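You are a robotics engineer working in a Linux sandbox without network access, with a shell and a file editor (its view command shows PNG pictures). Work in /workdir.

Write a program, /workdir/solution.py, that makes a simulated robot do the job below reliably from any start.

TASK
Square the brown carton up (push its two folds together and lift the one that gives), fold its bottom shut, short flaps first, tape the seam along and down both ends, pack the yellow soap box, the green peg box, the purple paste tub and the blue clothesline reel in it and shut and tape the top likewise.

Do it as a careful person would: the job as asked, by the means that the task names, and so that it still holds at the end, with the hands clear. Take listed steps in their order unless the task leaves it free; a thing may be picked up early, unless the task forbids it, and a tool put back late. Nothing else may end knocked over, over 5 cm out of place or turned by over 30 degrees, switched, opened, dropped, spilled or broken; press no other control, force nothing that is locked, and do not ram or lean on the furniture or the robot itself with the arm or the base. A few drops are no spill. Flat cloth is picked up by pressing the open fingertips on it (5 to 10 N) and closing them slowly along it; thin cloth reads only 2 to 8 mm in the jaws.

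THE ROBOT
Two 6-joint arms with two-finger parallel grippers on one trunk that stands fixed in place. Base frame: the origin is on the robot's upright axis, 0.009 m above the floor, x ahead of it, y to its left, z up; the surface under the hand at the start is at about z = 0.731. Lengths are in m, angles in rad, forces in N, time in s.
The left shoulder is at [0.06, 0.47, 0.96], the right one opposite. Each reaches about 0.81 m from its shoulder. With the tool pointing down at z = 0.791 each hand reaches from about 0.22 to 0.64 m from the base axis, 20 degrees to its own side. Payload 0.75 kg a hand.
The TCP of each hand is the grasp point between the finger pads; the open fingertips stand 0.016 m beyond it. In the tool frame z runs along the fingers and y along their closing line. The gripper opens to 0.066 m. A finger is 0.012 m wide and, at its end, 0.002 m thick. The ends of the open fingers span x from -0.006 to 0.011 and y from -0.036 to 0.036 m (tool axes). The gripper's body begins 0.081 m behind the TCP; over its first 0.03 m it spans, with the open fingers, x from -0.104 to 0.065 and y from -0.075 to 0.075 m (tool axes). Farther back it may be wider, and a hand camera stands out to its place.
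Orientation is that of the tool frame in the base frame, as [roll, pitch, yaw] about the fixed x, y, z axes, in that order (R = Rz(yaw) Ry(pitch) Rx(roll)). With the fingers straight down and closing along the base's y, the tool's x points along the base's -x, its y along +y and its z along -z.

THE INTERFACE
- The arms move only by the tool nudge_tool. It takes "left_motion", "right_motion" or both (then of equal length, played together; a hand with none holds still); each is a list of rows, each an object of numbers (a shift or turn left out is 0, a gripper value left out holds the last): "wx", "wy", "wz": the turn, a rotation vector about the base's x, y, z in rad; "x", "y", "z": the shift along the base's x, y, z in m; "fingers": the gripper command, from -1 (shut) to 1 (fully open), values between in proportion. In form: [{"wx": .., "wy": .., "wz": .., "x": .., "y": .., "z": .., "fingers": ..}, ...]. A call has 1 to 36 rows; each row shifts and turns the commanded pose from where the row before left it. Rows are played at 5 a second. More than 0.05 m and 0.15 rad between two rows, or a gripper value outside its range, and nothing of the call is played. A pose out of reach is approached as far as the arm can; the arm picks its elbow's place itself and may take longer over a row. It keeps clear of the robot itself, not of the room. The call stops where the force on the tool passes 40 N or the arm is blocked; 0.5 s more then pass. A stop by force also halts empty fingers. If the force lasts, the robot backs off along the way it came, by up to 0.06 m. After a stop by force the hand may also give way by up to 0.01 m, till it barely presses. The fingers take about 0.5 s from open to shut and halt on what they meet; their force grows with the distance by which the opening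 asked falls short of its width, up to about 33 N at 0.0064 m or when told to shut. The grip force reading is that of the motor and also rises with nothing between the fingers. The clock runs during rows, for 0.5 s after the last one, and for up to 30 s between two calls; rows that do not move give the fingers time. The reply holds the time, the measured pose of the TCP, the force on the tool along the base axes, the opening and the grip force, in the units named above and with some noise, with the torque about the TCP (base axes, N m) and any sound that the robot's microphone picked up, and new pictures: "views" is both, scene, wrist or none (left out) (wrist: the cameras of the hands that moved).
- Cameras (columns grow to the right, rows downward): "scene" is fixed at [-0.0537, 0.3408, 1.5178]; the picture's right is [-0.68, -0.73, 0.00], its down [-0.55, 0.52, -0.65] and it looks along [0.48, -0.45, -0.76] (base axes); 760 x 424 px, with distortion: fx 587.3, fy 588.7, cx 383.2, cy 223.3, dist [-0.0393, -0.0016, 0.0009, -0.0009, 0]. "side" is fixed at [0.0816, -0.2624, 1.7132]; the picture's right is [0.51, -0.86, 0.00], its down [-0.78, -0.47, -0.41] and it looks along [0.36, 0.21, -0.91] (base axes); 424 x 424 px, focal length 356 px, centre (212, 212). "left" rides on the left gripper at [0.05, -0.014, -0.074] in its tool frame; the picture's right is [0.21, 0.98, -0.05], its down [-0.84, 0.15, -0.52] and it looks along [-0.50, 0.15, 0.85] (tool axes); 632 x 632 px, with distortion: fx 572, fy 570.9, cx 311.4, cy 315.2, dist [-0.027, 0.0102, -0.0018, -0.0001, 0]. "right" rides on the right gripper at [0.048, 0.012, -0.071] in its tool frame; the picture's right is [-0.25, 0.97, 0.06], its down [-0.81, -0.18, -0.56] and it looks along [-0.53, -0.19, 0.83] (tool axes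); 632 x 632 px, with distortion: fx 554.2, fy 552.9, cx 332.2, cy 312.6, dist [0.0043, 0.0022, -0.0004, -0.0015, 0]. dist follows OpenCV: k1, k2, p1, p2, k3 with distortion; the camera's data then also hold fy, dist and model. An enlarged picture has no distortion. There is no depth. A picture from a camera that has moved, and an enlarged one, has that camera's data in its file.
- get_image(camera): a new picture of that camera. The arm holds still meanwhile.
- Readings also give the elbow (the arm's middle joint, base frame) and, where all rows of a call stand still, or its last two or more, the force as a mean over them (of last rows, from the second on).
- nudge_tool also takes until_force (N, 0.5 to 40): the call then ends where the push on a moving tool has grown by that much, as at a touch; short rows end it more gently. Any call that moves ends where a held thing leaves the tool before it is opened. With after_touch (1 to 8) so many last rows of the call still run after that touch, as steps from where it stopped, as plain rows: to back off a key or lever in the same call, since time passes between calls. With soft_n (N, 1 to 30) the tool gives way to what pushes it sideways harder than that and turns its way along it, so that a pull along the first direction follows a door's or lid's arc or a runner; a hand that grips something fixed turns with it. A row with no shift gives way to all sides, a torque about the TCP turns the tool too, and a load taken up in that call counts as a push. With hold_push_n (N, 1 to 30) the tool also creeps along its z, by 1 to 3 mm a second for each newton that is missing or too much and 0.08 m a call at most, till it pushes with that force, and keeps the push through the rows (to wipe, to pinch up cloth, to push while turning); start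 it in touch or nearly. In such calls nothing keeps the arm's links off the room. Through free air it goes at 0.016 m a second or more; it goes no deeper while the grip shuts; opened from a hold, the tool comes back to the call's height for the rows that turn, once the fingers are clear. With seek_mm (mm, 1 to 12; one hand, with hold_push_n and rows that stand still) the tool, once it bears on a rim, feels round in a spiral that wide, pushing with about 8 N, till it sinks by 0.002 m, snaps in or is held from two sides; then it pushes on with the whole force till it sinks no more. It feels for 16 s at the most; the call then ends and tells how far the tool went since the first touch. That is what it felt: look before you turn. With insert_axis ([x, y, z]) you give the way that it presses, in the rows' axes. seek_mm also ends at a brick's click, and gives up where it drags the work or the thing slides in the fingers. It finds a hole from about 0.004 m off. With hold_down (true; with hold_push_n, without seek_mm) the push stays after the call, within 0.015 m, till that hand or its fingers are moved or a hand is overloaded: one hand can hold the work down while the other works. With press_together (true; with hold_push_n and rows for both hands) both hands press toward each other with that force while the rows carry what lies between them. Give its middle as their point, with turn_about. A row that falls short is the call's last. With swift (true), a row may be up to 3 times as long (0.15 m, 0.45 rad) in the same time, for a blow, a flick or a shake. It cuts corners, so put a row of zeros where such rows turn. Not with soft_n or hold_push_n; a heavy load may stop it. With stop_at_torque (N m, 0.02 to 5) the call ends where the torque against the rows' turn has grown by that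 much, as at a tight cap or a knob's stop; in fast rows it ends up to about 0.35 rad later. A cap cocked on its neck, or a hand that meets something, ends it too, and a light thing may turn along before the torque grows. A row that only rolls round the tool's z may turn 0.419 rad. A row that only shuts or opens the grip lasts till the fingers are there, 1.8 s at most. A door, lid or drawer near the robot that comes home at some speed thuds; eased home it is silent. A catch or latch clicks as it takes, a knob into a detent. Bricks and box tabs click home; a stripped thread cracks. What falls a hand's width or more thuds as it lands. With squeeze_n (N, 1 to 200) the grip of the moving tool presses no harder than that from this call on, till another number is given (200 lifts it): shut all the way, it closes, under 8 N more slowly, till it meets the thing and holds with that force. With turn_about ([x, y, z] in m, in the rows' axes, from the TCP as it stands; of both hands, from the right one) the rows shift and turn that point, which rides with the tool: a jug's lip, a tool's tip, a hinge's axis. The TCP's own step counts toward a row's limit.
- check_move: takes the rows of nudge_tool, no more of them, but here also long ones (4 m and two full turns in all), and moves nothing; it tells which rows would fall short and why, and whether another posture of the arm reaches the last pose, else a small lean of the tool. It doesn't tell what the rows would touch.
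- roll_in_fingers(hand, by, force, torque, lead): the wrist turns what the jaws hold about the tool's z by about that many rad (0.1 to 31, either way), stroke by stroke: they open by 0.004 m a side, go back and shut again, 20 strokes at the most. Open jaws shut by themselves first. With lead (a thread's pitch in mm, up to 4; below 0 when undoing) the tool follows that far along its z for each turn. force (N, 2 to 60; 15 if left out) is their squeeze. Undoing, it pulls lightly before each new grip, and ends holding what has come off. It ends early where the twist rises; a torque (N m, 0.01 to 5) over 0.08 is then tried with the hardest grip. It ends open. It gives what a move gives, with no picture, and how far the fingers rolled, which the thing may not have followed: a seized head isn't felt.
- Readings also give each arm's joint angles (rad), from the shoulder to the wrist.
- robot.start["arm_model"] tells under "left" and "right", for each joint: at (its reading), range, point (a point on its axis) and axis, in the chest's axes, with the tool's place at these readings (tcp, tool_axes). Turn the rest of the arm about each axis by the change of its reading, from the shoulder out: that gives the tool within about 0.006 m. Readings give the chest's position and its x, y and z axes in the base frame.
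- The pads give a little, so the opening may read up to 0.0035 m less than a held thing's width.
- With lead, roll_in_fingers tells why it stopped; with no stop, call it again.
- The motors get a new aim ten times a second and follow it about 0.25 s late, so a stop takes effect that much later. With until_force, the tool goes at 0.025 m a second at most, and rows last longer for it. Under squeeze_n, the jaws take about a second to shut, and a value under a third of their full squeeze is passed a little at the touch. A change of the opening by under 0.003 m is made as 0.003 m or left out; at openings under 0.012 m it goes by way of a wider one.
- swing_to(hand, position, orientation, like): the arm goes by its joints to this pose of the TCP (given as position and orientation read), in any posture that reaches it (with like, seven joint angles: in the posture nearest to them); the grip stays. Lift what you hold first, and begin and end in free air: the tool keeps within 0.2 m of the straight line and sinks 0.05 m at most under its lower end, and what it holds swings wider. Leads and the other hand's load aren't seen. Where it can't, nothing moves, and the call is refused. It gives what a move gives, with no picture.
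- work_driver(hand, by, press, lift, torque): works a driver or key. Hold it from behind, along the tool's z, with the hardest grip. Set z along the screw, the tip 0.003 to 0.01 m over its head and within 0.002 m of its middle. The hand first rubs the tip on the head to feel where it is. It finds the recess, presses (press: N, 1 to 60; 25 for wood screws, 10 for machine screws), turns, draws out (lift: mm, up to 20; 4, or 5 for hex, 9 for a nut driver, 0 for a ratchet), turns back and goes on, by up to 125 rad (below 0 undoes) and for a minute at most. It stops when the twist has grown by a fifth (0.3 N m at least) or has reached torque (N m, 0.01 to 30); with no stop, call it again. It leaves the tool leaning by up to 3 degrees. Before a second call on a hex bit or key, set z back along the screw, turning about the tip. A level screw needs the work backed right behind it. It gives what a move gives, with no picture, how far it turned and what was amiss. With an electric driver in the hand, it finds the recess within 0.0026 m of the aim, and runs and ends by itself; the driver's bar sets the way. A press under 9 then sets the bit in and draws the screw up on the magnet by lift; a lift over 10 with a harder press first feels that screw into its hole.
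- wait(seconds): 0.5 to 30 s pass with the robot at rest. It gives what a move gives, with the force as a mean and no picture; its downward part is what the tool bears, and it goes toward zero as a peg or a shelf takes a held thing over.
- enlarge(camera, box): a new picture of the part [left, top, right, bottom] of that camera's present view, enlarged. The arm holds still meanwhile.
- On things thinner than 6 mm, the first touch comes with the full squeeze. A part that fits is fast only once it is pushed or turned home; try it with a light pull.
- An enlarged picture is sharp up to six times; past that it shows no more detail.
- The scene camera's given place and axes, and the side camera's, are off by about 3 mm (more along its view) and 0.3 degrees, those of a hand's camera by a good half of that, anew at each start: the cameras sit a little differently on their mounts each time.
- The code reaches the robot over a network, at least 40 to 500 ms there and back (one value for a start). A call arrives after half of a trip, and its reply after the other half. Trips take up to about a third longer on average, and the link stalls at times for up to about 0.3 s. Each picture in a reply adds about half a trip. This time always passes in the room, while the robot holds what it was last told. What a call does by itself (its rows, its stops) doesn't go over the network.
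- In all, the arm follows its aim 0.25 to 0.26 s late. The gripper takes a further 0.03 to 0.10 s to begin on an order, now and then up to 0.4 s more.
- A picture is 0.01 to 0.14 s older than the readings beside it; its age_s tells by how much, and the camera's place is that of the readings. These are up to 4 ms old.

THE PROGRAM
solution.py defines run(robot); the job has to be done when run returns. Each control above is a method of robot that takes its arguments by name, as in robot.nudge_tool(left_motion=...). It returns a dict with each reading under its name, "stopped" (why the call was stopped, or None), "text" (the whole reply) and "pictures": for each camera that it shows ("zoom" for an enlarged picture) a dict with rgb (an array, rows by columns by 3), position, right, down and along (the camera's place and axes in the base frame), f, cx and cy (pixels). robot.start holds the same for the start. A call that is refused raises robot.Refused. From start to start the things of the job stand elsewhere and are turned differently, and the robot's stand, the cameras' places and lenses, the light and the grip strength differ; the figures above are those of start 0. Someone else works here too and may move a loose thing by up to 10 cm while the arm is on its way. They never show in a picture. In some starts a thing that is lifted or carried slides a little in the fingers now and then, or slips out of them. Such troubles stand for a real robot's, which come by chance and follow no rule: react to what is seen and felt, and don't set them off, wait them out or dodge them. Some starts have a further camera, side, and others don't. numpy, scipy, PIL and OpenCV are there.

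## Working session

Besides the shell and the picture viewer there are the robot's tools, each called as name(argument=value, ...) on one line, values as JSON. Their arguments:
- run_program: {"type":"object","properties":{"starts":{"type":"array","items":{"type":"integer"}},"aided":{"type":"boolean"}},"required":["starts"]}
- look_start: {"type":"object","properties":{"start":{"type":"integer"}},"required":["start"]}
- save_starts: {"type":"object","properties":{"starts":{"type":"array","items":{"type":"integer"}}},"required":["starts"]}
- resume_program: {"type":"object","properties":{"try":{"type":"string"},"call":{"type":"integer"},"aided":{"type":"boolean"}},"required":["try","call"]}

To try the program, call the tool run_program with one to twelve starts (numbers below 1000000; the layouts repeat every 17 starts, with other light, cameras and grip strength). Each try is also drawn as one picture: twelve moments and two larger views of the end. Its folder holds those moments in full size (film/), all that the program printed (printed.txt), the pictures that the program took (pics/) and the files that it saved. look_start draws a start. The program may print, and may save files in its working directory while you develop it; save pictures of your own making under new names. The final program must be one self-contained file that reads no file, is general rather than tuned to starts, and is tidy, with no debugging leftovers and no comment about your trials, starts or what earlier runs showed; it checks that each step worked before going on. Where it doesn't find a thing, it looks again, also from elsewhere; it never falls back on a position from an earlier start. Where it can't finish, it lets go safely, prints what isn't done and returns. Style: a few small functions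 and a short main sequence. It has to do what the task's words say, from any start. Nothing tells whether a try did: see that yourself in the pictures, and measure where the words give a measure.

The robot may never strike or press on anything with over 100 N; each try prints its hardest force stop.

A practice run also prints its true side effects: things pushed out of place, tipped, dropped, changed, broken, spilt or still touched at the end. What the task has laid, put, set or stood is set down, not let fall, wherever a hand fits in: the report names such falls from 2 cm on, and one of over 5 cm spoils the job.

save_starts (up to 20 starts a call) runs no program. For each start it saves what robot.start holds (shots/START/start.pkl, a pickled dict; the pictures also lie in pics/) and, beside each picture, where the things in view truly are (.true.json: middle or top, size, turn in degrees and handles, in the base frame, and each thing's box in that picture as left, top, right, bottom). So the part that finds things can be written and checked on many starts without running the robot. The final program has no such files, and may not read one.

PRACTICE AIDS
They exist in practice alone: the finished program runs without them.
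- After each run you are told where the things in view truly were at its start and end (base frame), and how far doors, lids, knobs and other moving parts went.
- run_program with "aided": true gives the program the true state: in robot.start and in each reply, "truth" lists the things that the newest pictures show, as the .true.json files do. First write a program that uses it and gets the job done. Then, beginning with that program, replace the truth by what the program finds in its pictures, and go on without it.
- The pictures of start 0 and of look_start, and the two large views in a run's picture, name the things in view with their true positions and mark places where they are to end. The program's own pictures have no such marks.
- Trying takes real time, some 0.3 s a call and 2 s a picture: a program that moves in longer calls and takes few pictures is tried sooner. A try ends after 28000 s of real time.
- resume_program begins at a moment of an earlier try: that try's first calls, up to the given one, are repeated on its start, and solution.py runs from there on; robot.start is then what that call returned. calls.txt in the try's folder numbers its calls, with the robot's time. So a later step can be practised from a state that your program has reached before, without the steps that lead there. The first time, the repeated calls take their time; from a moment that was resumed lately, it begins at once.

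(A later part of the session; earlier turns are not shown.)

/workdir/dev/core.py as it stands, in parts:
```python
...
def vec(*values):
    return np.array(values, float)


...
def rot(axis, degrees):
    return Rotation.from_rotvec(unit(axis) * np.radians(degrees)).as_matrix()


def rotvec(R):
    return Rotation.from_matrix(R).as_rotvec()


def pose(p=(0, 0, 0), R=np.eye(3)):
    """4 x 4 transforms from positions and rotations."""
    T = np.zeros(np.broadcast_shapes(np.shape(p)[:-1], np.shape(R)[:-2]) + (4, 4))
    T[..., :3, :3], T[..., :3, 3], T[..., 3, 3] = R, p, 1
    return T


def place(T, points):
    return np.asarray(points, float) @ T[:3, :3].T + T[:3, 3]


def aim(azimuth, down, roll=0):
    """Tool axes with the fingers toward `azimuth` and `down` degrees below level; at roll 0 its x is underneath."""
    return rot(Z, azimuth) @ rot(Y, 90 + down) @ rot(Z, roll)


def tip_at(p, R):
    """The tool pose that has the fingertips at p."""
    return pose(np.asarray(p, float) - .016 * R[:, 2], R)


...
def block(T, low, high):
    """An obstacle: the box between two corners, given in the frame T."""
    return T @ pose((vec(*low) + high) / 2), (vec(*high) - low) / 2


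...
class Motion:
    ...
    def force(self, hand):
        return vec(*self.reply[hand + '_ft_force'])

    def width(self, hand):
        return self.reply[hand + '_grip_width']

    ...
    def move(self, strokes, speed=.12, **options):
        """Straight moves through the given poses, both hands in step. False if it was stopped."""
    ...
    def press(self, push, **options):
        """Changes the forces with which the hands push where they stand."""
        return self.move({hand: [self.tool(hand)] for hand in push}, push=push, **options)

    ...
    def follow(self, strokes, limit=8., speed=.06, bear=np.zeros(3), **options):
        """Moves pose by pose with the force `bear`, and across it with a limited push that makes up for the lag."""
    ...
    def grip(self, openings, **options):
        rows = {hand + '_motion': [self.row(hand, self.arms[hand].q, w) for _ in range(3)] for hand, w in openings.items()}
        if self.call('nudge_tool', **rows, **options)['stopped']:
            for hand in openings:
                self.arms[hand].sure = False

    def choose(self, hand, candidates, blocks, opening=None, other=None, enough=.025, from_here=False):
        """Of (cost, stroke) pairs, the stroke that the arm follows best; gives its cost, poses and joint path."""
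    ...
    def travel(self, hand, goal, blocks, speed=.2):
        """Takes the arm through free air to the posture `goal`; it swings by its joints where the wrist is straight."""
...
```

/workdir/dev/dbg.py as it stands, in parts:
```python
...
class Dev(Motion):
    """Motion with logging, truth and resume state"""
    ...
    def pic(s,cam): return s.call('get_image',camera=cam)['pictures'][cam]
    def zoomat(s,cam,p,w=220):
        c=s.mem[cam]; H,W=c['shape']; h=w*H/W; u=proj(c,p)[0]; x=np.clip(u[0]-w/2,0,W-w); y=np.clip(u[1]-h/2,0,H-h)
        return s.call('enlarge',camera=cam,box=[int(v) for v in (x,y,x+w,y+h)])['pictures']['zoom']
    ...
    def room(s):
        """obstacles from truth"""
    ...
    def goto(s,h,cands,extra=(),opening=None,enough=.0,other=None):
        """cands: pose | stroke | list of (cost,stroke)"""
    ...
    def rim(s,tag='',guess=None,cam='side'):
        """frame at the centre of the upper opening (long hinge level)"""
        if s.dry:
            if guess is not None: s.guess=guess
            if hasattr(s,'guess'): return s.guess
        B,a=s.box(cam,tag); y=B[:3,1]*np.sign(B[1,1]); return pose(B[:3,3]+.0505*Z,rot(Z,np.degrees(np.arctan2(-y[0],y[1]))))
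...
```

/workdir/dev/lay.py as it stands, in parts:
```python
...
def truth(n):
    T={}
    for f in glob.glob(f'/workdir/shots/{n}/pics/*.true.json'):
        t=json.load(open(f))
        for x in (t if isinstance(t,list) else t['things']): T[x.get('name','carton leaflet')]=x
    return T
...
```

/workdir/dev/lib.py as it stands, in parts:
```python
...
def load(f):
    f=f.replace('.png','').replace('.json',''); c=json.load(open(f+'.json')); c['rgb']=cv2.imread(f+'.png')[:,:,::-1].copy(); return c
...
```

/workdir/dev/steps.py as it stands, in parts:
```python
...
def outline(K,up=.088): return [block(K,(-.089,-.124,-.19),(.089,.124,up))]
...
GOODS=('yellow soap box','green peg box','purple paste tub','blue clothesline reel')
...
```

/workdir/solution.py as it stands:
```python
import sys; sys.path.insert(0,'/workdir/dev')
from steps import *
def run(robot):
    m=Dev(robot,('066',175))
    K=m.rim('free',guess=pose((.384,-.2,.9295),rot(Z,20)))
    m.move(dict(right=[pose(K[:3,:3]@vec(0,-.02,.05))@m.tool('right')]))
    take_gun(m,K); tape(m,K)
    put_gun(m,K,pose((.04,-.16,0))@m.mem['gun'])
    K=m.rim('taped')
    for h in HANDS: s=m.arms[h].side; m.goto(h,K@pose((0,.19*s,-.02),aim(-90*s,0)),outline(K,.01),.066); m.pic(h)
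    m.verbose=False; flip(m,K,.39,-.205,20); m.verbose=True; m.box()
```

View /workdir/pics/layouts.png

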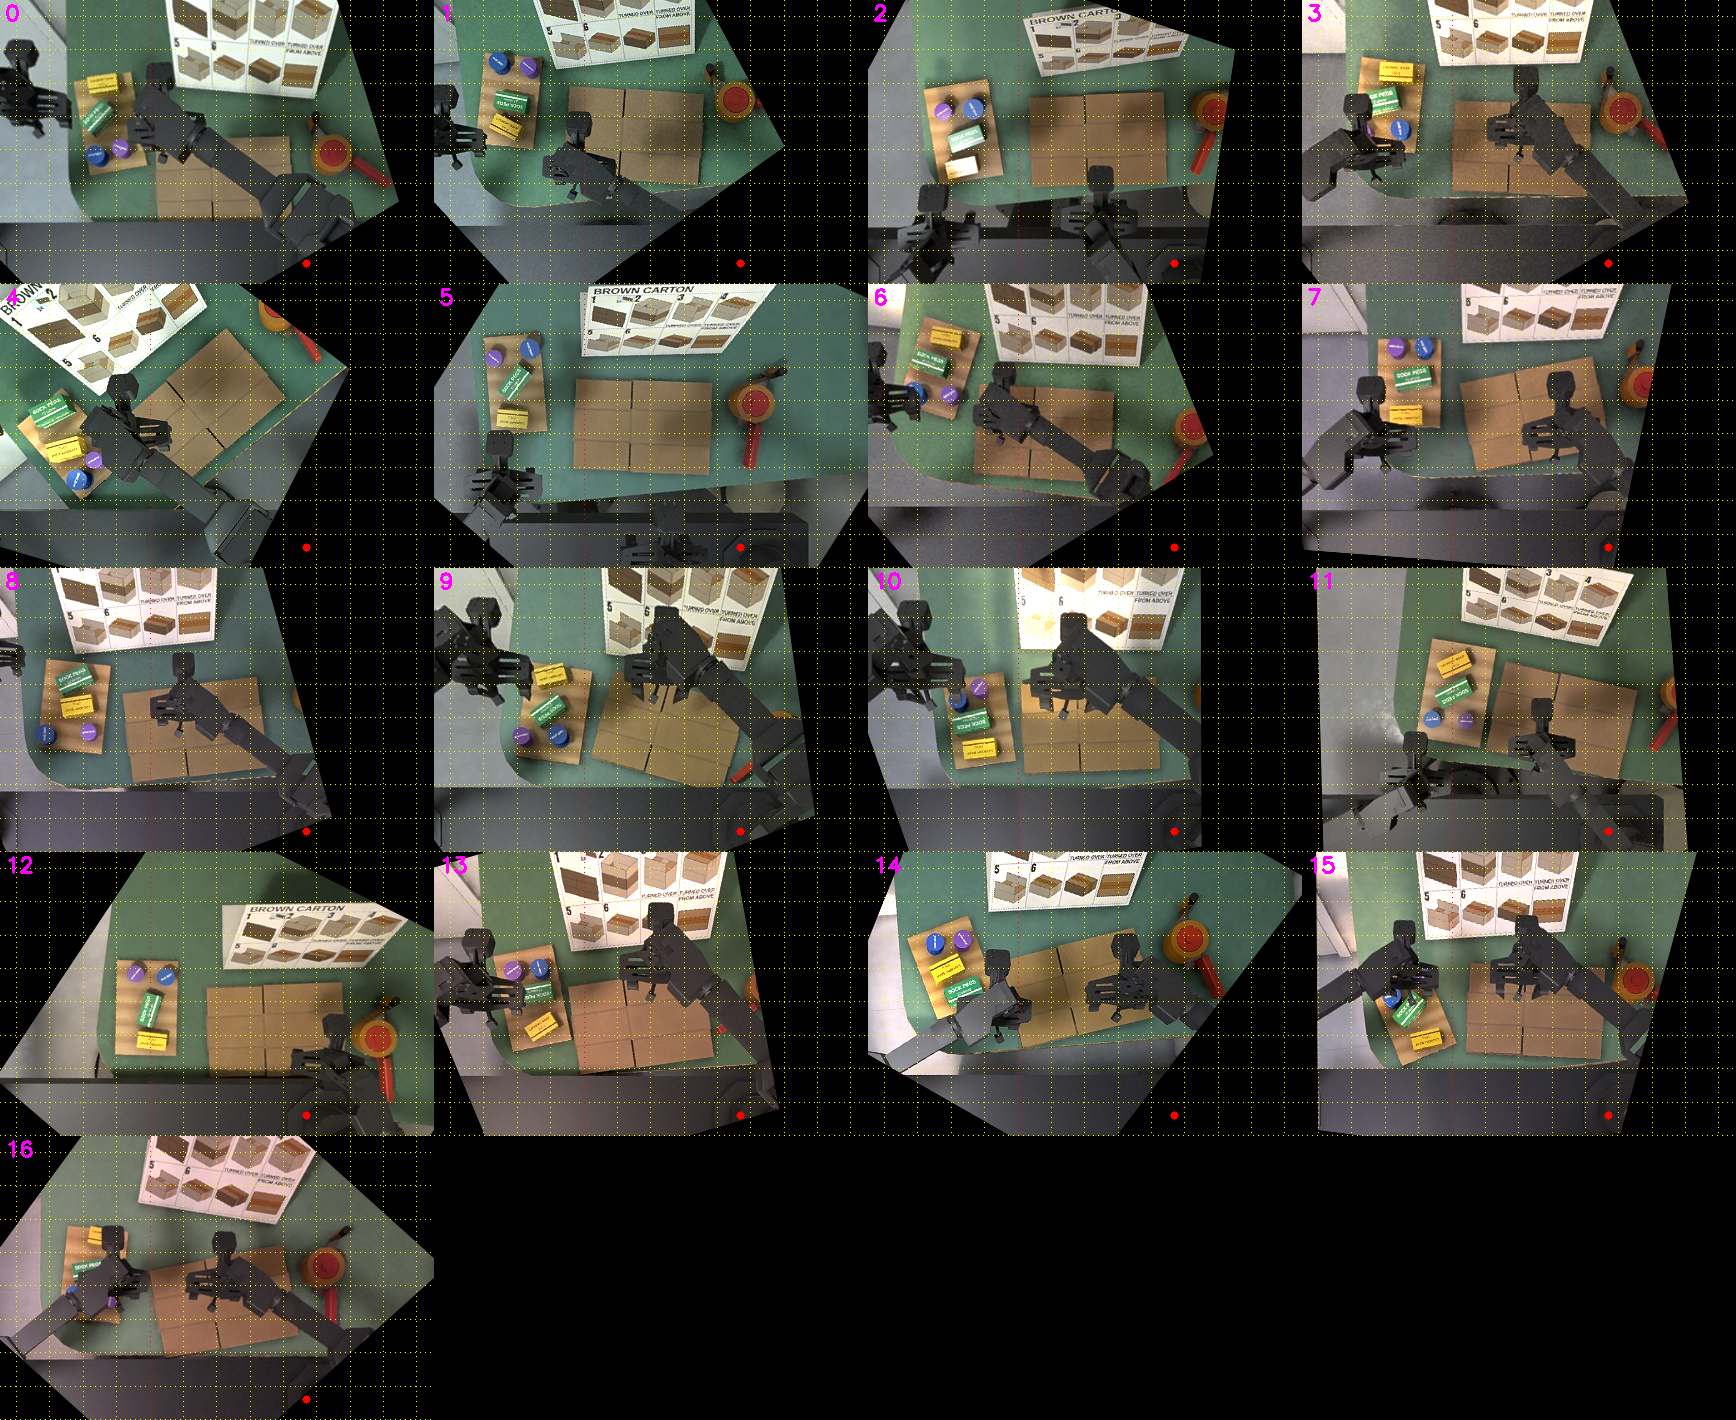

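```bash
cd /workdir && cat dev/lay.py dev/dry.py dev/grid.py dev/lib.py | head -150; for r in 023 025 027 031; do echo "#### $r"; cat runs/${r}_start5/solution.py; done
```

```text
import glob,json,pickle
from core import *
def truth(n):
    T={}
    for f in glob.glob(f'/workdir/shots/{n}/pics/*.true.json'):
        t=json.load(open(f))
        for x in (t if isinstance(t,list) else t['things']): T[x.get('name','carton leaflet')]=x
    return T
if __name__=='__main__':
  for n in range(17):
    T=truth(n); c=T.get('brown carton'); g=T.get('red tape gun'); b=T.get('goods board'); l=T.get('carton leaflet')
    d=lambda p,s:np.hypot(p[0]-.06,p[1]-.47*s)
    f=lambda t:(f"({t['centre'][0]:.2f},{t['centre'][1]:.2f},{t['yaw']:.0f})" if t else '-')
    print(n,'C',f(c),'G',f(g),'B',f(b),'L',f(l),' '.join(f"{k.split()[1][:3]}{d(T[k]['centre'],1):.2f}/{d(T[k]['centre'],-1):.2f}" for k in('yellow soap box','green peg box','purple paste tub','blue clothesline reel') if k in T))
"""dry.py START | dry.py START RUN CALL : kinematic dry run of solution.py"""
import sys,pickle,json,glob,runpy,os; sys.path.insert(0,'/workdir/dev')
from core import *
class Fake:
    class Refused(Exception): pass
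    def __init__(s,n,st=None):
        s.start=pickle.load(open(f'/workdir/shots/{n}/start.pkl','rb')); T={}
        for f in glob.glob(f'/workdir/shots/{n}/pics/*.true.json'):
            t=json.load(open(f))
            for x in (t if isinstance(t,list) else t['things']): T[x['name']]=x
        s.start['truth']=list(T.values()); s.a={h:Arm(h) for h in HANDS}
        for h,a in s.a.items(): q=np.delete(s.start[h+'_joint angles'],2)*a.signs; a.q=q-a.droop(q); a.sent=a.tool()
        if st:
            d=pickle.load(open(glob.glob(f'/workdir/runs/{st[0]}*/st/{st[1]}.pkl')[0],'rb')); s.start.update(d['reply']); s.start['truth']=list(d['T'].values())
            for h,a in s.a.items(): a.q=d['arms'][h]['q']-d['arms'][h]['offset']; a.sent=d['arms'][h]['sent']
        s.r=dict(s.start,text='',stopped=None)
    def out(s):
        for h,a in s.a.items():
            q=a.q+a.droop(a.q); T=a.tool(q); s.r[h+'_position']=T[:3,3]; s.r[h+'_orientation']=Rotation.from_matrix(T[:3,:3]).as_euler('xyz'); s.r[h+'_joint angles']=np.insert(q*a.signs,2,0)
        return dict(s.r)
    def nudge_tool(s,**k):
        for h,a in s.a.items():
            rows=k.get(h+'_motion',[]); assert len(rows)<=36
            for r in rows:
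                d=vec(*[r.get(c,0) for c in 'xyz']); w=vec(*[r.get('w'+c,0) for c in 'xyz']); assert np.linalg.norm(d)<=.05 and np.linalg.norm(w)<=.15,(d,w)
                a.sent=pose(a.sent[:3,3]+d,Rotation.from_rotvec(w).as_matrix()@a.sent[:3,:3]); p=a.trace(a.sent[None],a.q)
                if p is not None: a.q=p[0]
                if 'fingers' in r: s.r[h+'_grip_width']=round((r['fingers']+1)*.033,4)
        s.r['t']+=.5+.2*max(len(k.get(h+'_motion',[])) for h in HANDS)
        return s.out()
    def swing_to(s,hand,position,orientation,like=None):
        a=s.a[hand]; a.sent=pose(position,Rotation.from_euler('xyz',orientation).as_matrix()); a.q=a.trace(a.sent[None],np.delete(like,2)*a.signs)[0]; return s.out()
    def get_image(s,camera): return s.out()
    def wait(s,seconds): return s.out()
    def enlarge(s,camera,box): r=s.out(); r['pictures']=dict(zoom=r['pictures'][camera]); return r
os.makedirs('/tmp/dry',exist_ok=True); os.chdir('/tmp/dry')
runpy.run_path('/workdir/solution.py')['run'](Fake(int(sys.argv[1]),sys.argv[2:] or None))
from steps import *
import sys
class M(Motion):
    def __init__(s):
        s.arms={h:Arm(h) for h in HANDS}; s.mem={}
        for a in s.arms.values(): a.q=vec(-.7*a.side,.3,1.3,0,1.4,0)
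m=M(); zt=.74
room=[block(np.eye(4),(0,-1.2,zt-.2),(1.5,1.2,zt)),block(np.eye(4),(-.3,-.62,.5),(.178,.62,.835))]
held=pose((.044,0,-.005),rot(Y,-35.5)@aim(0,90)); m.mem['held']=held
def fam(K):
    F={}
    for h in HANDS:
        s=m.arms[h].side
        def short(turn,roll,steep):
            out=[]
            for a,off in [(0,.035),(0,.003),(40,.003),(96,.003),(40,.03)]:
                R=K[:3,:3]@aim(-90*s+turn,min(steep,28+.7*a),roll)
                out.append(tip_at(place(short_flap(K,s,a),(.038*s,off,.064))+R[:,1]*np.sign(R[2,1])*.02,R))
            return out
        F['s' if s<0 else 'S']=h,[(abs(t)/20,short(t,r,35)) for t,r in P((0,-15,15),(90,-90))]
        def pinch(down,roll):
            T=pose(R=rot(Z,90))@tip_at((0,.097,.072-down*.0002),aim(-90,down,roll)); out=pose(-.05*Z)
            return [long_flap(K,s,0)@T@out]+[long_flap(K,s,a)@T for a in (0,40,80,50)]+[long_flap(K,s,50)@T@out]
        F['p' if s<0 else 'P']=h,[(abs(d-10)/10,pinch(d,r)) for d,r in P((-10,0,10,20),(0,180))]
    def cr(tilt):
        R=rot(Y,-25)@rot(X,-tilt)@aim(90,90,90)
        return [K@tip_at((.024,-(.122+y),z-.004),R) for y,z in [(0,.1),(-.013,-.038)]]
    F['c']='right',[(abs(t-5)/5,cr(t)) for t in (5,15,-5)]
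    F['H']='left',[(abs(t)/10+abs(d-40)/10,[tip_at(place(K,(0,.07,z)),K[:3,:3]@aim(-90+t,d,0)) for z in (.1,.006)]) for t,d in P((0,-15,15,-30),(25,33,40,50))]
    g=lambda *a: gun_at(m,K,*a)
    F['t']='right',[(abs(w)/6,[g(-.16,.035,72,w),g(-.16,-.026,72,w),g(-.11,.0145,74,w),g(.08,.0145,90)]) for w in (0,-4,-8)]
    F['w']='right',[(w/6,[g(.11,.0145,86),g(.153,.033,60,w),g(.153,-.01,39,w),g(.1345,-.058,39,w)]) for w in (0,4,8)]
    return F
def ev(x,y,yaw):
    worst=(0,'.')
    for hgt in (.1875,.103):
        for k,(h,c) in fam(pose((x,y,zt+hgt),rot(Z,yaw))).items():
            cost=m.choose(h,c,room,.02,None,.01)[0]
            if cost>worst[0]: worst=(cost,k+("'" if hgt<.15 else ' '))
            if cost==np.inf: return ' '+worst[1]+'XX'
    return ' '+worst[1]+f'{min(99,worst[0]*10):2.0f}'
if __name__=='__main__':
  ys=np.arange(-.11,-.275,-.02)
  for x in map(float,sys.argv[1:]):
    print('x',x,' y',ys.round(2))
    for yaw in (5,15,25,35): print(f'{yaw:3d}',''.join(ev(x,y,yaw) for y in ys),flush=True)
import numpy as np, pickle, os, cv2
from scipy.spatial.transform import Rotation as Rot
np.set_printoptions(precision=4,suppress=True,linewidth=200)
A=lambda *a: np.array(a,float)
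def unit(v): v=np.asarray(v,float); return v/np.linalg.norm(v)
def rot(axis,deg): return Rot.from_rotvec(unit(axis)*np.radians(deg)).as_matrix()
X,Y,Z=np.eye(3)
def frame(z,y):
    z=unit(z); y=unit(np.asarray(y,float)-z*np.dot(y,z)); return np.column_stack([np.cross(y,z),y,z])
def framex(z,x):
    z=unit(z); x=unit(np.asarray(x,float)-z*np.dot(x,z)); return np.column_stack([x,np.cross(z,x),z])
def aim(az,down,roll=0):
    """tool pointing toward azimuth az, `down` degrees below level; roll 0: tool x on the underside"""
    return rot(Z,az)@rot(Y,90+down)@rot(Z,roll)
def rv(R): return Rot.from_matrix(R).as_rotvec()
SH={'left':A(.06,.47,.96),'right':A(.06,-.47,.96)}
class Bot:
    def __init__(s,robot,state=None):
        s.r=robot; s.last=robot.start; s.n=0
        s.cmd={h:s.meas(h) for h in SH}; s.T={}; s.mem={}
        if state:
            d=pickle.load(open(state,'rb')); s.cmd=d['cmd']; s.n=d['n']; s.T=d['T']; s.mem=d.get('mem',{})
        s.upd(robot.start)
    def upd(s,r):
        for t in r.get('truth') or []: s.T[t['name']]=dict(t,n=s.n)
    def call(s,name,**k):
        r=getattr(s.r,name)(**k); s.n+=1
        if 'left_position' in r: s.last=r
        s.upd(r); s.save(); return r
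    def save(s):
        os.makedirs('st',exist_ok=True); pickle.dump(dict(cmd=s.cmd,n=s.n,T=s.T,mem=s.mem,last={k:v for k,v in s.last.items() if k!='pictures'}),open(f'st/{s.n}.pkl','wb'))
    def meas(s,h): return np.array(s.last[h+'_position']),Rot.from_euler('xyz',s.last[h+'_orientation']).as_matrix()
    def F(s,h): return np.array(s.last[h+'_ft_force'])
    def show(s,tag='',hands=SH):
        for h in hands:
            p,R=s.meas(h)
            print(f'[{s.n}] t={s.last["t"]} {tag} {h[0]} p',p,'e',np.round((p-s.cmd[h][0])*1e3,1),'r',np.round(np.degrees(rv(R@s.cmd[h][1].T)),1),'F',s.F(h),'w',s.last[h+'_grip_width'],s.last[h+'_finger_force'],s.last['stopped'] or '')
        known=('t:','left_','right_','chest','left joints allow','right joints allow')
        ex=[l for l in s.last['text'].split('\n') if not l.startswith(known)]
        if ex: print('    TXT',ex)
    def go(s,left=None,right=None,v=.04,w=.13,dq=.2,quiet=False,**k):
        """each: list of (p,R,grip) waypoints (None keeps)"""
        W={h:(x if isinstance(x,list) else [x]) for h,x in (('left',left),('right',right)) if x is not None}
        n=max(len(x) for x in W.values()); cur={h:s.cmd[h] for h in W}; rows={h:[] for h in W}; poses={h:[] for h in W}
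        q={h:ikn(h,*s.cmd[h],np.delete(s.last[h+'_joint angles'],2)) for h in W}
        for i in range(n):
            seg={};m=1
            for h in W:
                wp=tuple(W[h][i]) if i<len(W[h]) else ()
                p,R,g=(wp+(None,)*3)[:3]
                p=cur[h][0] if p is None else np.array(p,float); R=cur[h][1] if R is None else R
                d=p-cur[h][0]; a=rv(R@cur[h][1].T); seg[h]=(d,a,g,cur[h]); cur[h]=(p,R)
                m=max(m,int(np.ceil(np.linalg.norm(d)/v-1e-9)),int(np.ceil(np.linalg.norm(a)/w-1e-9)))
#### 023
import sys; sys.path.insert(0,'/workdir/dev')
from dbg import *
def run(robot):
    m=Dev(robot,('022',6)); c=m.T['brown carton']; C=m.mem['C']=pose((.429,-.085,.742),rot(Z,-2)); R=C[:3,:3]
    P=lambda x,y,z,R: C@tip_at((x,y,z),R)
    def look(tag=''):
        m.pic('side'); t=m.T['brown carton']; a=180-m.T['brown carton back wall']['now']; print('  ',m.n,tag,'a',round(a,1),'tilt',t['tilt'],(place(np.linalg.inv(C),t['centre'])*1e3).round(),m.tips(C)); return a
    RL=aim(-90,70,-90); RR=lambda l:aim(90,l,90)
    m.move(dict(left=[P(0,.128,.03,RL),P(0,.128,.001,RL)],right=[P(0,-.3,.03,RR(74)),P(0,-.3,.001,RR(74))]),.04); look('down')
    m.move(dict(right=[P(0,-.3,.012,RR(74)),P(0,-.285,.012,RR(74))]),.05); look('at')
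    m.press(dict(left=R@vec(0,-8,-2),right=R@vec(0,8,0))); look('8N')
    m.move(dict(right=[P(0,-.284,.04,RR(70)),P(0,-.284,.04,RR(48))]),.05); look('lean')
    for F in (14,20,26):
        m.press(dict(left=R@vec(0,-F,-2),right=R@vec(0,F,0)))
        if look(F)>6: break
    else: return
    arc=lambda a,dy=0,l=48: P(0,-.115+dy-.172*np.cos(np.radians(a)),.006+.172*np.sin(np.radians(a)),RR(l))
    m.move(dict(right=[arc(a) for a in range(15,41,5)]),.05); look(40)
    m.move(dict(right=[arc(a,-(a-40)*.0025,55) for a in range(45,81,5)],left=[P(0,.128-(a-40)*.0025,.003,aim(-90,70-(a-40)*.5,-90)) for a in range(45,81,5)]),.06,push=dict(left=R@vec(0,-10,0),right=R@vec(0,10,-3))); look(80)
    m.call('wait',seconds=30); look('30s')
    m.move(dict(right=[arc(90,-.1,70)]),.05,push=dict(right=R@vec(0,7,-14)),views='both'); look(90)
#### 025
import sys; sys.path.insert(0,'/workdir/dev')
from dbg import *
def run(robot):
    m=Dev(robot,('023',24)); C=m.mem['C']; R=C[:3,:3]
    P=lambda x,y,z,R: C@tip_at((x,y,z),R)
    def look(tag=''):
        m.pic('side'); t=m.T['brown carton']; a=180-m.T['brown carton back wall']['now']; print('  ',m.n,tag,'a',round(a,1),'tilt',t['tilt'],(place(np.linalg.inv(C),t['centre'])*1e3).round(),m.tips(C)); return a
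    RR=lambda l:aim(90,l,90)
    arc=lambda a,r=.17,l=70: P(0,-.24-r*np.cos(np.radians(a)),.008+r*np.sin(np.radians(a)),RR(l))
    m.move(dict(left=[P(0,.04,.06,aim(-90,45,-90)),P(0,.1,.15,aim(-90,45,-90)),P(0,.2,.25,aim(-90,50,-90))],right=[arc(100)]),push=dict(left=0*Z,right=R@vec(0,2,-14))); look('leftgone')
    for top in (125,150,170):
        m.move(dict(right=[arc(a) for a in range(105,top+1,5)]),.06,push=dict(right=R@vec(0,0,-8))); look(top)
        m.move(dict(right=[arc(a) for a in range(top,94,-5)]),.06,push=dict(right=R@vec(0,0,-5))); look('back')
        m.move(dict(right=[arc(90,.2)]),.02,push=dict(right=0*Z)); a=look('free')
        m.call('wait',seconds=20); a=look('20s')
        if a>85: break
        m.move(dict(right=[arc(a,.2),arc(a,.171)]),.06); m.press(dict(right=R@vec(0,10*np.cos(np.radians(a)),-10*np.sin(np.radians(a)))))
        m.move(dict(right=[arc(x) for x in np.linspace(a,100,6)]),.06,push=dict(right=R@vec(0,2,-14))); look(100)
#### 027
import sys; sys.path.insert(0,'/workdir/dev')
from dbg import *
def run(robot):
    m=Dev(robot,('025',26)); C=m.mem['C']; R=C[:3,:3]
    P=lambda x,y,z,R: C@tip_at((x,y,z),R)
    RR=lambda l:aim(90,l,90)
    arc=lambda a,r=.17,l=70: P(0,-.24-r*np.cos(np.radians(a)),.008+r*np.sin(np.radians(a)),RR(l))
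    m.move(dict(right=[arc(a) for a in np.linspace(105,129,6)]),.06,push=dict(right=R@vec(0,0,-8))); m.box(tag='over')
    m.call('wait',seconds=30); m.call('wait',seconds=30); m.box(tag='over')
    m.move(dict(right=[arc(a) for a in range(125,94,-5)]),.06,push=dict(right=R@vec(0,0,-5)))
    m.move(dict(right=[arc(90,.2)]),.02,push=dict(right=0*Z)); B,a=m.box(tag='free')
    bx=[block(B,(-.137,-.16,-.09),(.137,.16,.09))]
    zc=.02; yc=-zc/np.tan(np.radians(a))
    def G(h,out,tilt): s=m.arms[h].side; return tip_at((0,yc+s*(.124+out),zc),aim(-90*s,tilt,0))
    B1=pose(B[:3,3]+.1*Z,B[:3,:3]); roll=[B1@pose(R=rot(Y,r)) for r in (0,30,60,90)]; tl=(28,14,0,-14)
    B2=roll[-1].copy(); B2[2,3]=C[2,3]+.137
    for h in HANDS: m.goto(h,[pose(.08*Z)@B@G(h,.03,28),B@G(h,.03,28),B@G(h,0,28)]+[T@G(h,0,t) for T,t in zip(roll,tl)]+[B2@G(h,0,tl[-1])],bx,.045)
    m.move({h:[B@G(h,.03,28)] for h in HANDS}); m.move({h:[B@G(h,.002,28)] for h in HANDS},.05); m.box(tag='at')
    m.press({h:-m.arms[h].side*7*B[:3,1] for h in HANDS}); m.box(tag='squeezed')
    m.move({h:[B1@G(h,.002,28)] for h in HANDS}); m.box(tag='lifted')
    m.move({h:[T@G(h,.002,t) for T,t in zip(roll,tl)] for h in HANDS},.08); m.box(tag='rolled')
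    m.move({h:[B2@G(h,.002,tl[-1])] for h in HANDS},.04); m.box(tag='down')
    m.press({h:0*Z for h in HANDS}); m.move({h:[B2@G(h,.03,tl[-1])] for h in HANDS},.05,views='scene'); m.box(tag='free')
#### 031
import sys; sys.path.insert(0,'/workdir/dev')
from dbg import *
def run(robot):
    m=Dev(robot,('027',34)); C=m.mem['C']; B,a=m.box(); zt=C[2,3]
    bx=[block(B,(-.137,-.13,-.09),(.137,.13,.09))]
    def G(phi,back=0,roll=90): return pose((-.0505,0,.087),rot(Y,phi))@pose((-.068,0,0),aim(25,0,roll))@pose(-back*Z)
    def Bt(th,up): return pose((B[0,3],B[1,3]+.06*th/90,zt+up+.1355*np.sin(np.radians(th))+.089*abs(np.cos(np.radians(th)))),B[:3,:3]@rot(Y,th))
    cands=[(0,[B@pose(-.012*Z)@G(20,.06,r),B@pose(-.012*Z)@G(20,0,r),Bt(20,.01)@G(0,0,r),Bt(45,.02)@G(3,0,r),Bt(70,.03)@G(6,0,r),Bt(90,.025)@G(8,0,r),Bt(90,0)@G(0,0,r),Bt(90,0)@G(0,.06,r)]) for r in (-90,)]
    st=m.goto('right',cands,bx,.05)
    m.move(dict(right=st[1:2]),.06); m.box(tag='at'); m.pic('right')
    m.grip(dict(right=0)); m.box(tag='shut'); m.show()
    for i in range(2,7):
        m.move(dict(right=st[i:i+1]),.06); m.box(tag=i)
    m.grip(dict(right=.04)); m.move(dict(right=st[7:]),.06,views='scene'); m.box(tag='free')
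```

```bash
cd /workdir && (cd dev && python3 lay.py) && python3 - <<'E'
import pickle
d=pickle.load(open('/workdir/runs/069_start5/st/277.pkl','rb'))
for k,t in d['T'].items():
    if not k.startswith('brown'): print(k,{a:b for a,b in t.items() if a not in('name','box')})
E
```

```text
0 C (0.30,-0.13,-88) G - B (0.49,0.12,100) L (0.68,-0.29,-95) soa0.63/0.80 peg0.54/0.76 pas0.52/0.64 clo0.45/0.70
1 C (0.46,-0.07,-94) G - B (0.55,0.22,-96) L - soa0.48/0.80 peg0.55/0.83 pas0.66/0.85 clo0.64/0.93
2 C (0.43,-0.16,-88) G - B (0.46,0.16,-80) L - soa0.43/0.70 peg0.51/0.72 pas0.53/0.82 clo0.58/0.76
3 C (0.41,-0.12,-92) G - B - L - soa0.64/0.84 peg0.55/0.82 pas0.44/0.82 clo0.51/0.73
4 C (0.42,-0.10,-49) G - B (0.37,0.23,131) L (0.72,0.05,-50) soa0.37/0.76 peg0.45/0.85 pas0.41/0.67 clo0.34/0.70
5 C (0.43,-0.09,-92) G - B (0.55,0.21,-85) L - soa0.47/0.79 peg0.56/0.84 pas0.60/0.93 clo0.67/0.87
6 C (0.41,0.00,-94) G - B (0.60,0.23,73) L (0.71,-0.16,-92) soa0.68/0.91 peg0.59/0.90 pas0.53/0.80 clo0.49/0.89
7 C (0.45,-0.16,-79) G - B - L - soa0.52/0.72 peg0.61/0.77 pas0.66/0.86 clo0.71/0.81
8 C (0.36,-0.05,-83) G - B (0.44,0.23,84) L (0.71,0.03,-84) soa0.45/0.78 peg0.51/0.82 pas0.41/0.71 clo0.33/0.83
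9 C (0.38,-0.17,-106) G - B (0.41,0.09,82) L (0.67,-0.29,-97) soa0.59/0.72 peg0.51/0.66 pas0.41/0.70 clo0.49/0.60
10 C (0.37,-0.13,-88) G - B (0.39,0.12,-82) L - soa0.43/0.62 peg0.46/0.68 pas0.55/0.71 clo0.48/0.75
11 C (0.41,-0.24,-103) G - B - L - soa0.69/0.68 peg0.63/0.62 pas0.61/0.54 clo0.53/0.63
12 C (0.31,-0.28,-88) G (0.26,-0.66,5) B - L (0.60,-0.42,-89) soa0.52/0.53 peg0.56/0.58 pas0.59/0.67 clo0.65/0.60
13 C (0.33,-0.09,-82) G - B (0.41,0.15,-78) L (0.67,-0.16,-84) soa0.44/0.64 peg0.49/0.70 pas0.50/0.79 clo0.55/0.73
14 C (0.42,-0.09,-76) G - B (0.51,0.20,-69) L - soa0.50/0.81 peg0.47/0.74 pas0.60/0.82 clo0.55/0.88
15 C (0.38,-0.16,-93) G - B (0.36,0.12,-68) L - soa0.45/0.59 peg0.46/0.67 pas0.55/0.69 clo0.45/0.73
16 C (0.34,-0.13,-80) G - B (0.44,0.17,84) L (0.72,-0.18,-99) soa0.58/0.78 peg0.48/0.76 pas0.45/0.66 clo0.39/0.76
yellow soap box {'centre': [0.455, 0.213, 0.772], 'size': [0.088, 0.049, 0.033], 'yaw': 85.0, 'tilt': 0, 'foot_top_z': [0.755, 0.788], 'n': 277}
green peg box {'centre': [0.558, 0.206, 0.774], 'size': [0.098, 0.051, 0.037], 'yaw': -37.0, 'tilt': 0, 'foot_top_z': [0.755, 0.792], 'n': 277}
purple paste tub {'centre': [0.629, 0.265, 0.774], 'size': [0.049, 0.049, 0.037], 'yaw': 51.0, 'tilt': 0, 'foot_top_z': [0.755, 0.792], 'n': 277}
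blue clothesline reel {'centre': [0.656, 0.163, 0.774], 'size': [0.057, 0.057, 0.037], 'yaw': 21.0, 'tilt': 0, 'foot_top_z': [0.755, 0.792], 'n': 277}
goods board {'centre': [0.553, 0.207, 0.749], 'size': [0.166, 0.292, 0.013], 'yaw': -85.0, 'tilt': 0, 'foot_top_z': [0.742, 0.755], 'n': 249}
carton leaflet {'centre': [0.736, -0.197, 0.875], 'size': [0.42, 0.193, 0.265], 'yaw': -89.0, 'n': -1}
red tape gun {'centre': [0.498, -0.65, 0.771], 'size': [0.307, 0.125, 0.058], 'yaw': -7.0, 'tilt': 0, 'foot_top_z': [0.742, 0.8], 'handles': [[0.403, -0.655, 0.771]], 'n': 252}
```

save_starts(starts=[17,18,19,20,21,22,23,24,25,26,27,28,29,30,31,32,33,40,41,57])

```text
shots/17: start.pkl, pics/000_scene.true.json, pics/000_right.true.json, pics/000_left.true.json, pics/000_side.true.json
shots/18: start.pkl, pics/000_scene.true.json, pics/000_right.true.json, pics/000_left.true.json, pics/000_side.true.json
shots/19: start.pkl, pics/000_scene.true.json, pics/000_right.true.json, pics/000_left.true.json, pics/000_side.true.json
shots/20: start.pkl, pics/000_scene.true.json, pics/000_right.true.json, pics/000_left.true.json, pics/000_side.true.json
shots/21: start.pkl, pics/000_scene.true.json, pics/000_right.true.json, pics/000_left.true.json, pics/000_side.true.json
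shots/22: start.pkl, pics/000_scene.true.json, pics/000_right.true.json, pics/000_left.true.json, pics/000_side.true.json
shots/23: start.pkl, pics/000_scene.true.json, pics/000_right.true.json, pics/000_left.true.json, pics/000_side.true.json
shots/24: start.pkl, pics/000_scene.true.json, pics/000_right.true.json, pics/000_left.true.json, pics/000_side.true.json
shots/25: start.pkl, pics/000_scene.true.json, pics/000_right.true.json, pics/000_left.true.json, pics/000_side.true.json
shots/26: start.pkl, pics/000_scene.true.json, pics/000_right.true.json, pics/000_left.true.json, pics/000_side.true.json
shots/27: start.pkl, pics/000_scene.true.json, pics/000_right.true.json, pics/000_left.true.json, pics/000_side.true.json
shots/28: start.pkl, pics/000_scene.true.json, pics/000_right.true.json, pics/000_left.true.json, pics/000_side.true.json
shots/29: start.pkl, pics/000_scene.true.json, pics/000_right.true.json, pics/000_left.true.json, pics/000_side.true.json
shots/30: start.pkl, pics/000_scene.true.json, pics/000_right.true.json, pics/000_left.true.json, pics/000_side.true.json
shots/31: start.pkl, pics/000_scene.true.json, pics/000_right.true.json, pics/000_left.true.json, pics/000_side.true.json
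shots/32: start.pkl, pics/000_scene.true.json, pics/000_right.true.json, pics/000_left.true.json, pics/000_side.true.json
shots/33: start.pkl, pics/000_scene.true.json, pics/000_right.true.json, pics/000_left.true.json, pics/000_side.true.json
shots/40: start.pkl, pics/000_scene.true.json, pics/000_right.true.json, pics/000_left.true.json, pics/000_side.true.json
shots/41: start.pkl, pics/000_scene.true.json, pics/000_right.true.json, pics/000_left.true.json, pics/000_side.true.json
shots/57: start.pkl, pics/000_scene.true.json, pics/000_right.true.json, pics/000_left.true.json, pics/000_side.true.json
```

```bash
cd /workdir/dev && python3 - <<'E'
from lay import *
for n in sorted(list(range(34))+[40,41,57],key=lambda n:(n%17,n)):
    T=truth(n); c=T.get('brown carton')
    d=lambda p,s:np.hypot(p[0]-.06,p[1]-.47*s)
    ph=lambda t:abs((t['yaw']-np.degrees(np.arctan2(t['centre'][1]-.47,t['centre'][0]-.06))+90)%180-90)
    f=lambda t:(f"({t['centre'][0]:.2f},{t['centre'][1]:.2f},{t['yaw']:.0f})" if t else '-')
    print(n,'C',f(c),c and c['size'],'B',f(T.get('goods board')),' '.join(f"{k.split()[1][:3]}{d(T[k]['centre'],1):.2f}"+(f"@{ph(T[k]):.0f}w{T[k]['size'][1]*1e3:.0f}h{T[k]['size'][2]*1e3:.0f}" if 'box' in k else f"w{T[k]['size'][1]*1e3:.0f}") for k in('yellow soap box','green peg box','purple paste tub','blue clothesline reel') if k in T))
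E
```

```text
0 C (0.30,-0.13,-88) [0.24, 0.101, 0.004] B (0.49,0.12,100) soa0.63@50w47h32 peg0.54@6w49h36 pas0.52w49 clo0.45w55
17 C (0.30,-0.13,-88) [0.24, 0.101, 0.004] B - soa0.63@50w47h32 peg0.54@6w49h36 pas0.52w49 clo0.45w55
1 C (0.46,-0.07,-94) [0.24, 0.101, 0.004] B (0.55,0.22,-96) soa0.48@85w47h32 peg0.55@72w49h36 pas0.66w49 clo0.64w54
18 C (0.46,-0.07,-94) [0.24, 0.101, 0.004] B (0.55,0.22,-96) soa0.48@85w47h32 peg0.55@72w49h36 pas0.66w49 clo0.64w54
2 C (0.43,-0.16,-88) [0.24, 0.101, 0.004] B (0.46,0.16,-80) soa0.43@32w49h33 peg0.51@30w51h37 pas0.53w50 clo0.58w58
19 C (0.43,-0.16,-88) [0.24, 0.101, 0.004] B - soa0.43@32w49h33 peg0.51@30w51h37 pas0.53w50 clo0.58w58
3 C (0.41,-0.12,-92) [0.24, 0.101, 0.004] B - soa0.64@63w53h36 peg0.55@49w55h40 pas0.44w48 clo0.51w54
20 C (0.41,-0.12,-92) [0.24, 0.101, 0.004] B - soa0.64@63w53h36 peg0.55@49w55h40 pas0.44w48 clo0.51w54
4 C (0.42,-0.10,-49) [0.24, 0.101, 0.004] B (0.37,0.23,131) soa0.37@36w52h36 peg0.45@37w54h40 pas0.41w48 clo0.34w58
21 C (0.42,-0.10,-49) [0.24, 0.101, 0.004] B (0.37,0.23,131) soa0.37@36w52h36 peg0.45@37w54h40 pas0.41w48 clo0.34w58
5 C (0.43,-0.09,-92) [0.24, 0.101, 0.004] B (0.55,0.21,-85) soa0.47@62w49h33 peg0.56@9w51h37 pas0.60w49 clo0.67w57
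22 C (0.43,-0.09,-92) [0.24, 0.101, 0.004] B (0.55,0.21,-85) soa0.47@62w49h33 peg0.56@9w51h37 pas0.60w49 clo0.67w57
6 C (0.41,0.00,-94) [0.24, 0.101, 0.004] B (0.60,0.23,73) soa0.68@76w48h33 peg0.59@87w50h37 pas0.53w49 clo0.49w57
23 C (0.41,0.00,-94) [0.24, 0.101, 0.004] B - soa0.68@76w48h33 peg0.59@87w50h37 pas0.53w49 clo0.49w57
40 C (0.41,0.00,-94) [0.24, 0.101, 0.004] B (0.60,0.23,73) soa0.68@76w48h33 peg0.59@87w50h37 pas0.53w49 clo0.49w57
57 C (0.41,0.00,-94) [0.24, 0.101, 0.004] B - soa0.68@76w48h33 peg0.59@87w50h37 pas0.53w49 clo0.49w57
7 C (0.45,-0.16,-79) [0.24, 0.101, 0.004] B - soa0.52@47w52h35 peg0.61@43w54h39 pas0.66w51 clo0.71w52
24 C (0.45,-0.16,-79) [0.24, 0.101, 0.004] B (0.56,0.13,-91) soa0.52@48w52h35 peg0.61@43w54h39 pas0.66w51 clo0.71w52
41 C (0.45,-0.16,-79) [0.24, 0.101, 0.004] B - soa0.52@47w52h35 peg0.61@43w54h39 pas0.66w51 clo0.71w52
8 C (0.36,-0.05,-83) [0.24, 0.101, 0.004] B (0.44,0.23,84) soa0.45@46w50h34 peg0.51@38w52h38 pas0.41w48 clo0.33w55
25 C (0.36,-0.05,-83) [0.24, 0.101, 0.004] B (0.44,0.23,84) soa0.45@46w50h34 peg0.51@38w52h38 pas0.41w48 clo0.33w55
9 C (0.38,-0.17,-106) [0.24, 0.101, 0.004] B (0.41,0.09,82) soa0.59@37w48h32 peg0.51@6w50h36 pas0.41w51 clo0.49w55
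26 C (0.38,-0.17,-106) [0.24, 0.101, 0.004] B (0.41,0.09,82) soa0.59@36w48h32 peg0.51@6w50h36 pas0.41w51 clo0.49w55
10 C (0.37,-0.13,-88) [0.24, 0.101, 0.004] B (0.39,0.12,-82) soa0.43@26w51h35 peg0.46@29w53h39 pas0.55w48 clo0.48w51
27 C (0.37,-0.13,-88) [0.24, 0.101, 0.004] B (0.39,0.12,-82) soa0.43@26w51h35 peg0.46@29w53h39 pas0.55w48 clo0.48w51
11 C (0.41,-0.24,-103) [0.24, 0.101, 0.004] B - soa0.69@22w51h35 peg0.63@14w53h39 pas0.61w46 clo0.53w50
28 C (0.41,-0.24,-103) [0.24, 0.101, 0.004] B (0.48,-0.01,80) soa0.69@22w51h35 peg0.63@14w53h39 pas0.61w46 clo0.53w50
12 C (0.31,-0.28,-88) [0.24, 0.101, 0.004] B - soa0.52@33w47h32 peg0.56@37w49h36 pas0.59w51 clo0.65w50
29 C (0.31,-0.28,-88) [0.24, 0.101, 0.004] B (0.38,0.02,-91) soa0.52@33w47h32 peg0.56@37w49h36 pas0.59w51 clo0.65w50
13 C (0.33,-0.09,-82) [0.24, 0.101, 0.004] B (0.41,0.15,-78) soa0.44@4w48h33 peg0.49@36w50h37 pas0.50w53 clo0.55w51
30 C (0.33,-0.09,-82) [0.24, 0.101, 0.004] B (0.41,0.15,-78) soa0.44@4w48h33 peg0.49@36w50h37 pas0.50w53 clo0.55w51
14 C (0.42,-0.09,-76) [0.24, 0.101, 0.004] B (0.51,0.20,-69) soa0.50@34w52h35 peg0.47@28w54h39 pas0.60w53 clo0.55w52
31 C (0.42,-0.09,-76) [0.24, 0.101, 0.004] B (0.51,0.20,-69) soa0.50@34w52h35 peg0.47@28w54h39 pas0.60w53 clo0.55w52
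15 C (0.38,-0.16,-93) [0.24, 0.101, 0.004] B (0.36,0.12,-68) soa0.45@15w48h33 peg0.46@9w50h36 pas0.55w50 clo0.45w54
32 C (0.38,-0.16,-93) [0.24, 0.101, 0.004] B (0.36,0.12,-68) soa0.45@15w48h33 peg0.46@9w50h36 pas0.55w50 clo0.45w54
16 C (0.34,-0.13,-80) [0.24, 0.101, 0.004] B (0.44,0.17,84) soa0.58@67w48h33 peg0.48@43w50h36 pas0.45w49 clo0.39w52
33 C (0.34,-0.13,-80) [0.24, 0.101, 0.004] B (0.44,0.17,84) soa0.58@67w48h33 peg0.48@43w50h36 pas0.45w49 clo0.39w52
```

```bash
cd /workdir
cat >> dev/steps.py <<'E'
def walls(K): return [block(K@pose(R=rot(Z,a)),(h-.002,-w,-.1),(h+.002,w,.087)) for a,h,w in ((0,.085,.12),(180,.085,.12),(90,.12,.085),(270,.12,.085))]
def good(m,name):
    t=m.T[name]; return pose((*t['centre'][:2],t['foot_top_z'][0]),rot(Z,t['yaw'])),vec(*t['size'])
def grip_on(az,tilt,pitch):
    R=rot(Z,az)@rot(X,tilt)@rot(Y,pitch)@aim(0,90); return tip_at(.008*R[:,2]*(1,1,0)+max(.011,.004+.033*abs(R[2,1]))*Z,R)
def above(T,h=.07): return [pose(h*Z)@T,T]
def rate(m,h,st,blocks,w,enough=.003): return m.choose(h,[(0,st)],blocks,w,None,enough)[0]
def others(m,name,K):
    t=m.T.pop(name); B=m.room(); m.T[name]=t; return B+walls(K)
def pick(m,h,name,G,K):
    T,size=good(m,name); w=min(.066,size[1]+.016); a=m.arms[h]
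    c,st,path=m.choose(h,[(0,above(T@G))],others(m,name,K),w,None,.003); m.grip({h:w}); m.travel(h,path[0],m.room()+outline(K))
    m.follow({h:[pose(.03*Z)@st[1],st[1]]},2); m.grip({h:0},squeeze_n=10)
    a.load=np.c_[place(np.linalg.inv(G),[((size[0]-size[1])/2*s,0,.024) for s in (1,-1)]),[.028]*2]; a.mass=.1
    m.move({h:st[:1]},.08,push={h:O}); print('picked',name,h,m.width(h),size[1])
def put(m,h,name,T,G,K,height=.07):
    a=m.arms[h]; w=m.width(h) or .05; a.opening=w; B=others(m,name,K)
    c,st,path=m.choose(h,[(0,above(T@G,height))],B,w,None,0); m.travel(h,path[0],B+outline(K))
    m.follow({h:[pose(z*Z)@st[1] for z in np.linspace(height,0,int(height/.05)+2)]+st[1:]},2,.08)
    if not m.dry: m.pic('side'); t=m.T[name]; print('  put',t['centre'],t['tilt'],t['foot_top_z'],'want',T[:3,3].round(3),m.force(h))
    a.load,a.mass=np.zeros((0,4)),0; m.press({h:O}); m.grip({h:min(.066,w+.012)},squeeze_n=200); m.move({h:[st[1]@pose(-.025*Z),st[0]@pose(-.01*Z)]},.08)
def pack(m,name,x,y,K):
    T,size=good(m,name); w=size[1]+.012; B=others(m,name,K); round_=size[0]<.07; zt=m.mem['C'][2,3]
    slot=K@pose((x,y,-.089),rot(Y,-np.sign(x)*17))
    inside=sorted((abs(p)/30+rate(m,'right',above(slot@grip_on(az,0,p),.21),walls(K),w,.008),az,p) for az,p in P((0,180),(0,-12,12,-24,24,-36,36)))[:3]
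    print(name,'inside',np.round(inside,1).tolist()); best=(np.inf,)
    for (c,az,p),sx,sy,yaw in P(inside,(.32,.38),(0,.04,.08),range(0,360,30)):
        S=pose((sx,sy,zt),rot(Z,yaw))
        if c<best[0]: c+=rate(m,'right',above(S@grip_on(az,0,p)),B,w)
        for turn,tilt,pitch in sorted(P(range(0,360,30) if round_ else (0,180),(0,12,-12,22,-22),(0,15,-15,30,-30,45,-45)),key=lambda g:abs(g[1])/6+abs(g[2])/30):
            d=c+abs(tilt)/6+abs(pitch)/30; G=grip_on(turn,tilt,pitch)
            if d>=best[0]: break
            for F in (T,S):
                if d<best[0]: d+=rate(m,'left',above(F@G),B,w)
            if d<best[0]: best=d,S,G,grip_on(az,0,p),(sx,sy,yaw,az,p,turn,tilt,pitch)
    d,S,G,H,info=best; print('  relay',round(d,2),info)
    pick(m,'left',name,G,K); put(m,'left',name,S,G,K); m.goto('left',pose((.35,.35,1.0),aim(-20,70,180)),outline(K))
    if m.dry: m.T[name]=dict(m.T[name],centre=S[:3,3]+.018*Z,foot_top_z=[zt,0],yaw=info[2])
    else: m.pic('side')
    T=good(m,name)[0]; turn=np.degrees(rotvec(T[:3,:3].T@S[:3,:3])[2]); turn=turn if round_ else 180*round(turn/180)
    pick(m,'right',name,pose(R=rot(Z,turn))@H,K); put(m,'right',name,slot,H,K,.21)
    m.goto('right',pose((.35,-.45,1.05),aim(20,70,180)),outline(K))
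    if not m.dry:
        K=m.rim('packed'); Ki=np.linalg.inv(K)
        for k in GOODS:
            t=m.T[k]; p=place(Ki,t['centre'])
            if abs(p[1])<.13: print('     ',k,(p*1e3).round(),t['yaw'],t['tilt'])
    return K
E
cat > solution.py <<'E'
import sys; sys.path.insert(0,'/workdir/dev')
from steps import *
def run(robot):
    m=Dev(robot,('069',277))
    K=m.rim('free',guess=pose((.384,-.21,.845),rot(Z,17)))
    m.goto('right',pose((.35,-.45,1.05),aim(20,70,180)),outline(K))
    for name,x,y in zip(GOODS,(-.035,.035,-.035,.035),(.066,.06,-.012,-.024)): K=pack(m,name,x,y,K)
    m.zoomat('side',K[:3,3])
E
time python3 dev/dry.py 5 069 277 2>&1 | cut -c1-170 | tail -40
```

```text
   goto right cand [0] cost 0.26 [-0.01 -0.44  2.07  0.13  1.18  2.75] [-0.01 -0.44  2.07  0.13  1.18  2.75] gap 0.233
yellow soap box inside [[6.3, 0.0, 12.0], [6.5, 180.0, 12.0], [6.5, 180.0, -12.0]]
  relay 6.84 (0.32, 0.08, 270, 0, 12, 0, 0, 0)
picked yellow soap box left 0.0 0.049
[[-0.4  -0.34  2.17  0.02  0.97  3.08]]
Traceback (most recent call last):
  File "/workdir/dev/dry.py", line 37, in <module>
    runpy.run_path('/workdir/solution.py')['run'](Fake(int(sys.argv[1]),sys.argv[2:] or None))
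    ~~~~~~~~~~~~~~~~~~~~~~~~~~~~~~~~~~~~~~~~~~~~~^^^^^^^^^^^^^^^^^^^^^^^^^^^^^^^^^^^^^^^^^^^^^
  File "/workdir/solution.py", line 7, in run
    for name,x,y in zip(GOODS,(-.035,.035,-.035,.035),(.066,.06,-.012,-.024)): K=pack(m,name,x,y,K)
                                                                                 ~~~~^^^^^^^^^^^^^^
  File "/workdir/dev/steps.py", line 182, in pack
    pick(m,'left',name,G,K); put(m,'left',name,S,G,K); m.goto('left',pose((.35,.35,1.0),aim(-20,70,180)),outline(K))
                                                       ~~~~~~^^^^^^^^^^^^^^^^^^^^^^^^^^^^^^^^^^^^^^^^^^^^^^^^^^^^^^^
  File "/workdir/dev/dbg.py", line 70, in goto
    raise Failed('unreachable '+h)
core.Failed: unreachable left
real	0m0.687s
user	0m0.846s
sys	0m0.036s
```

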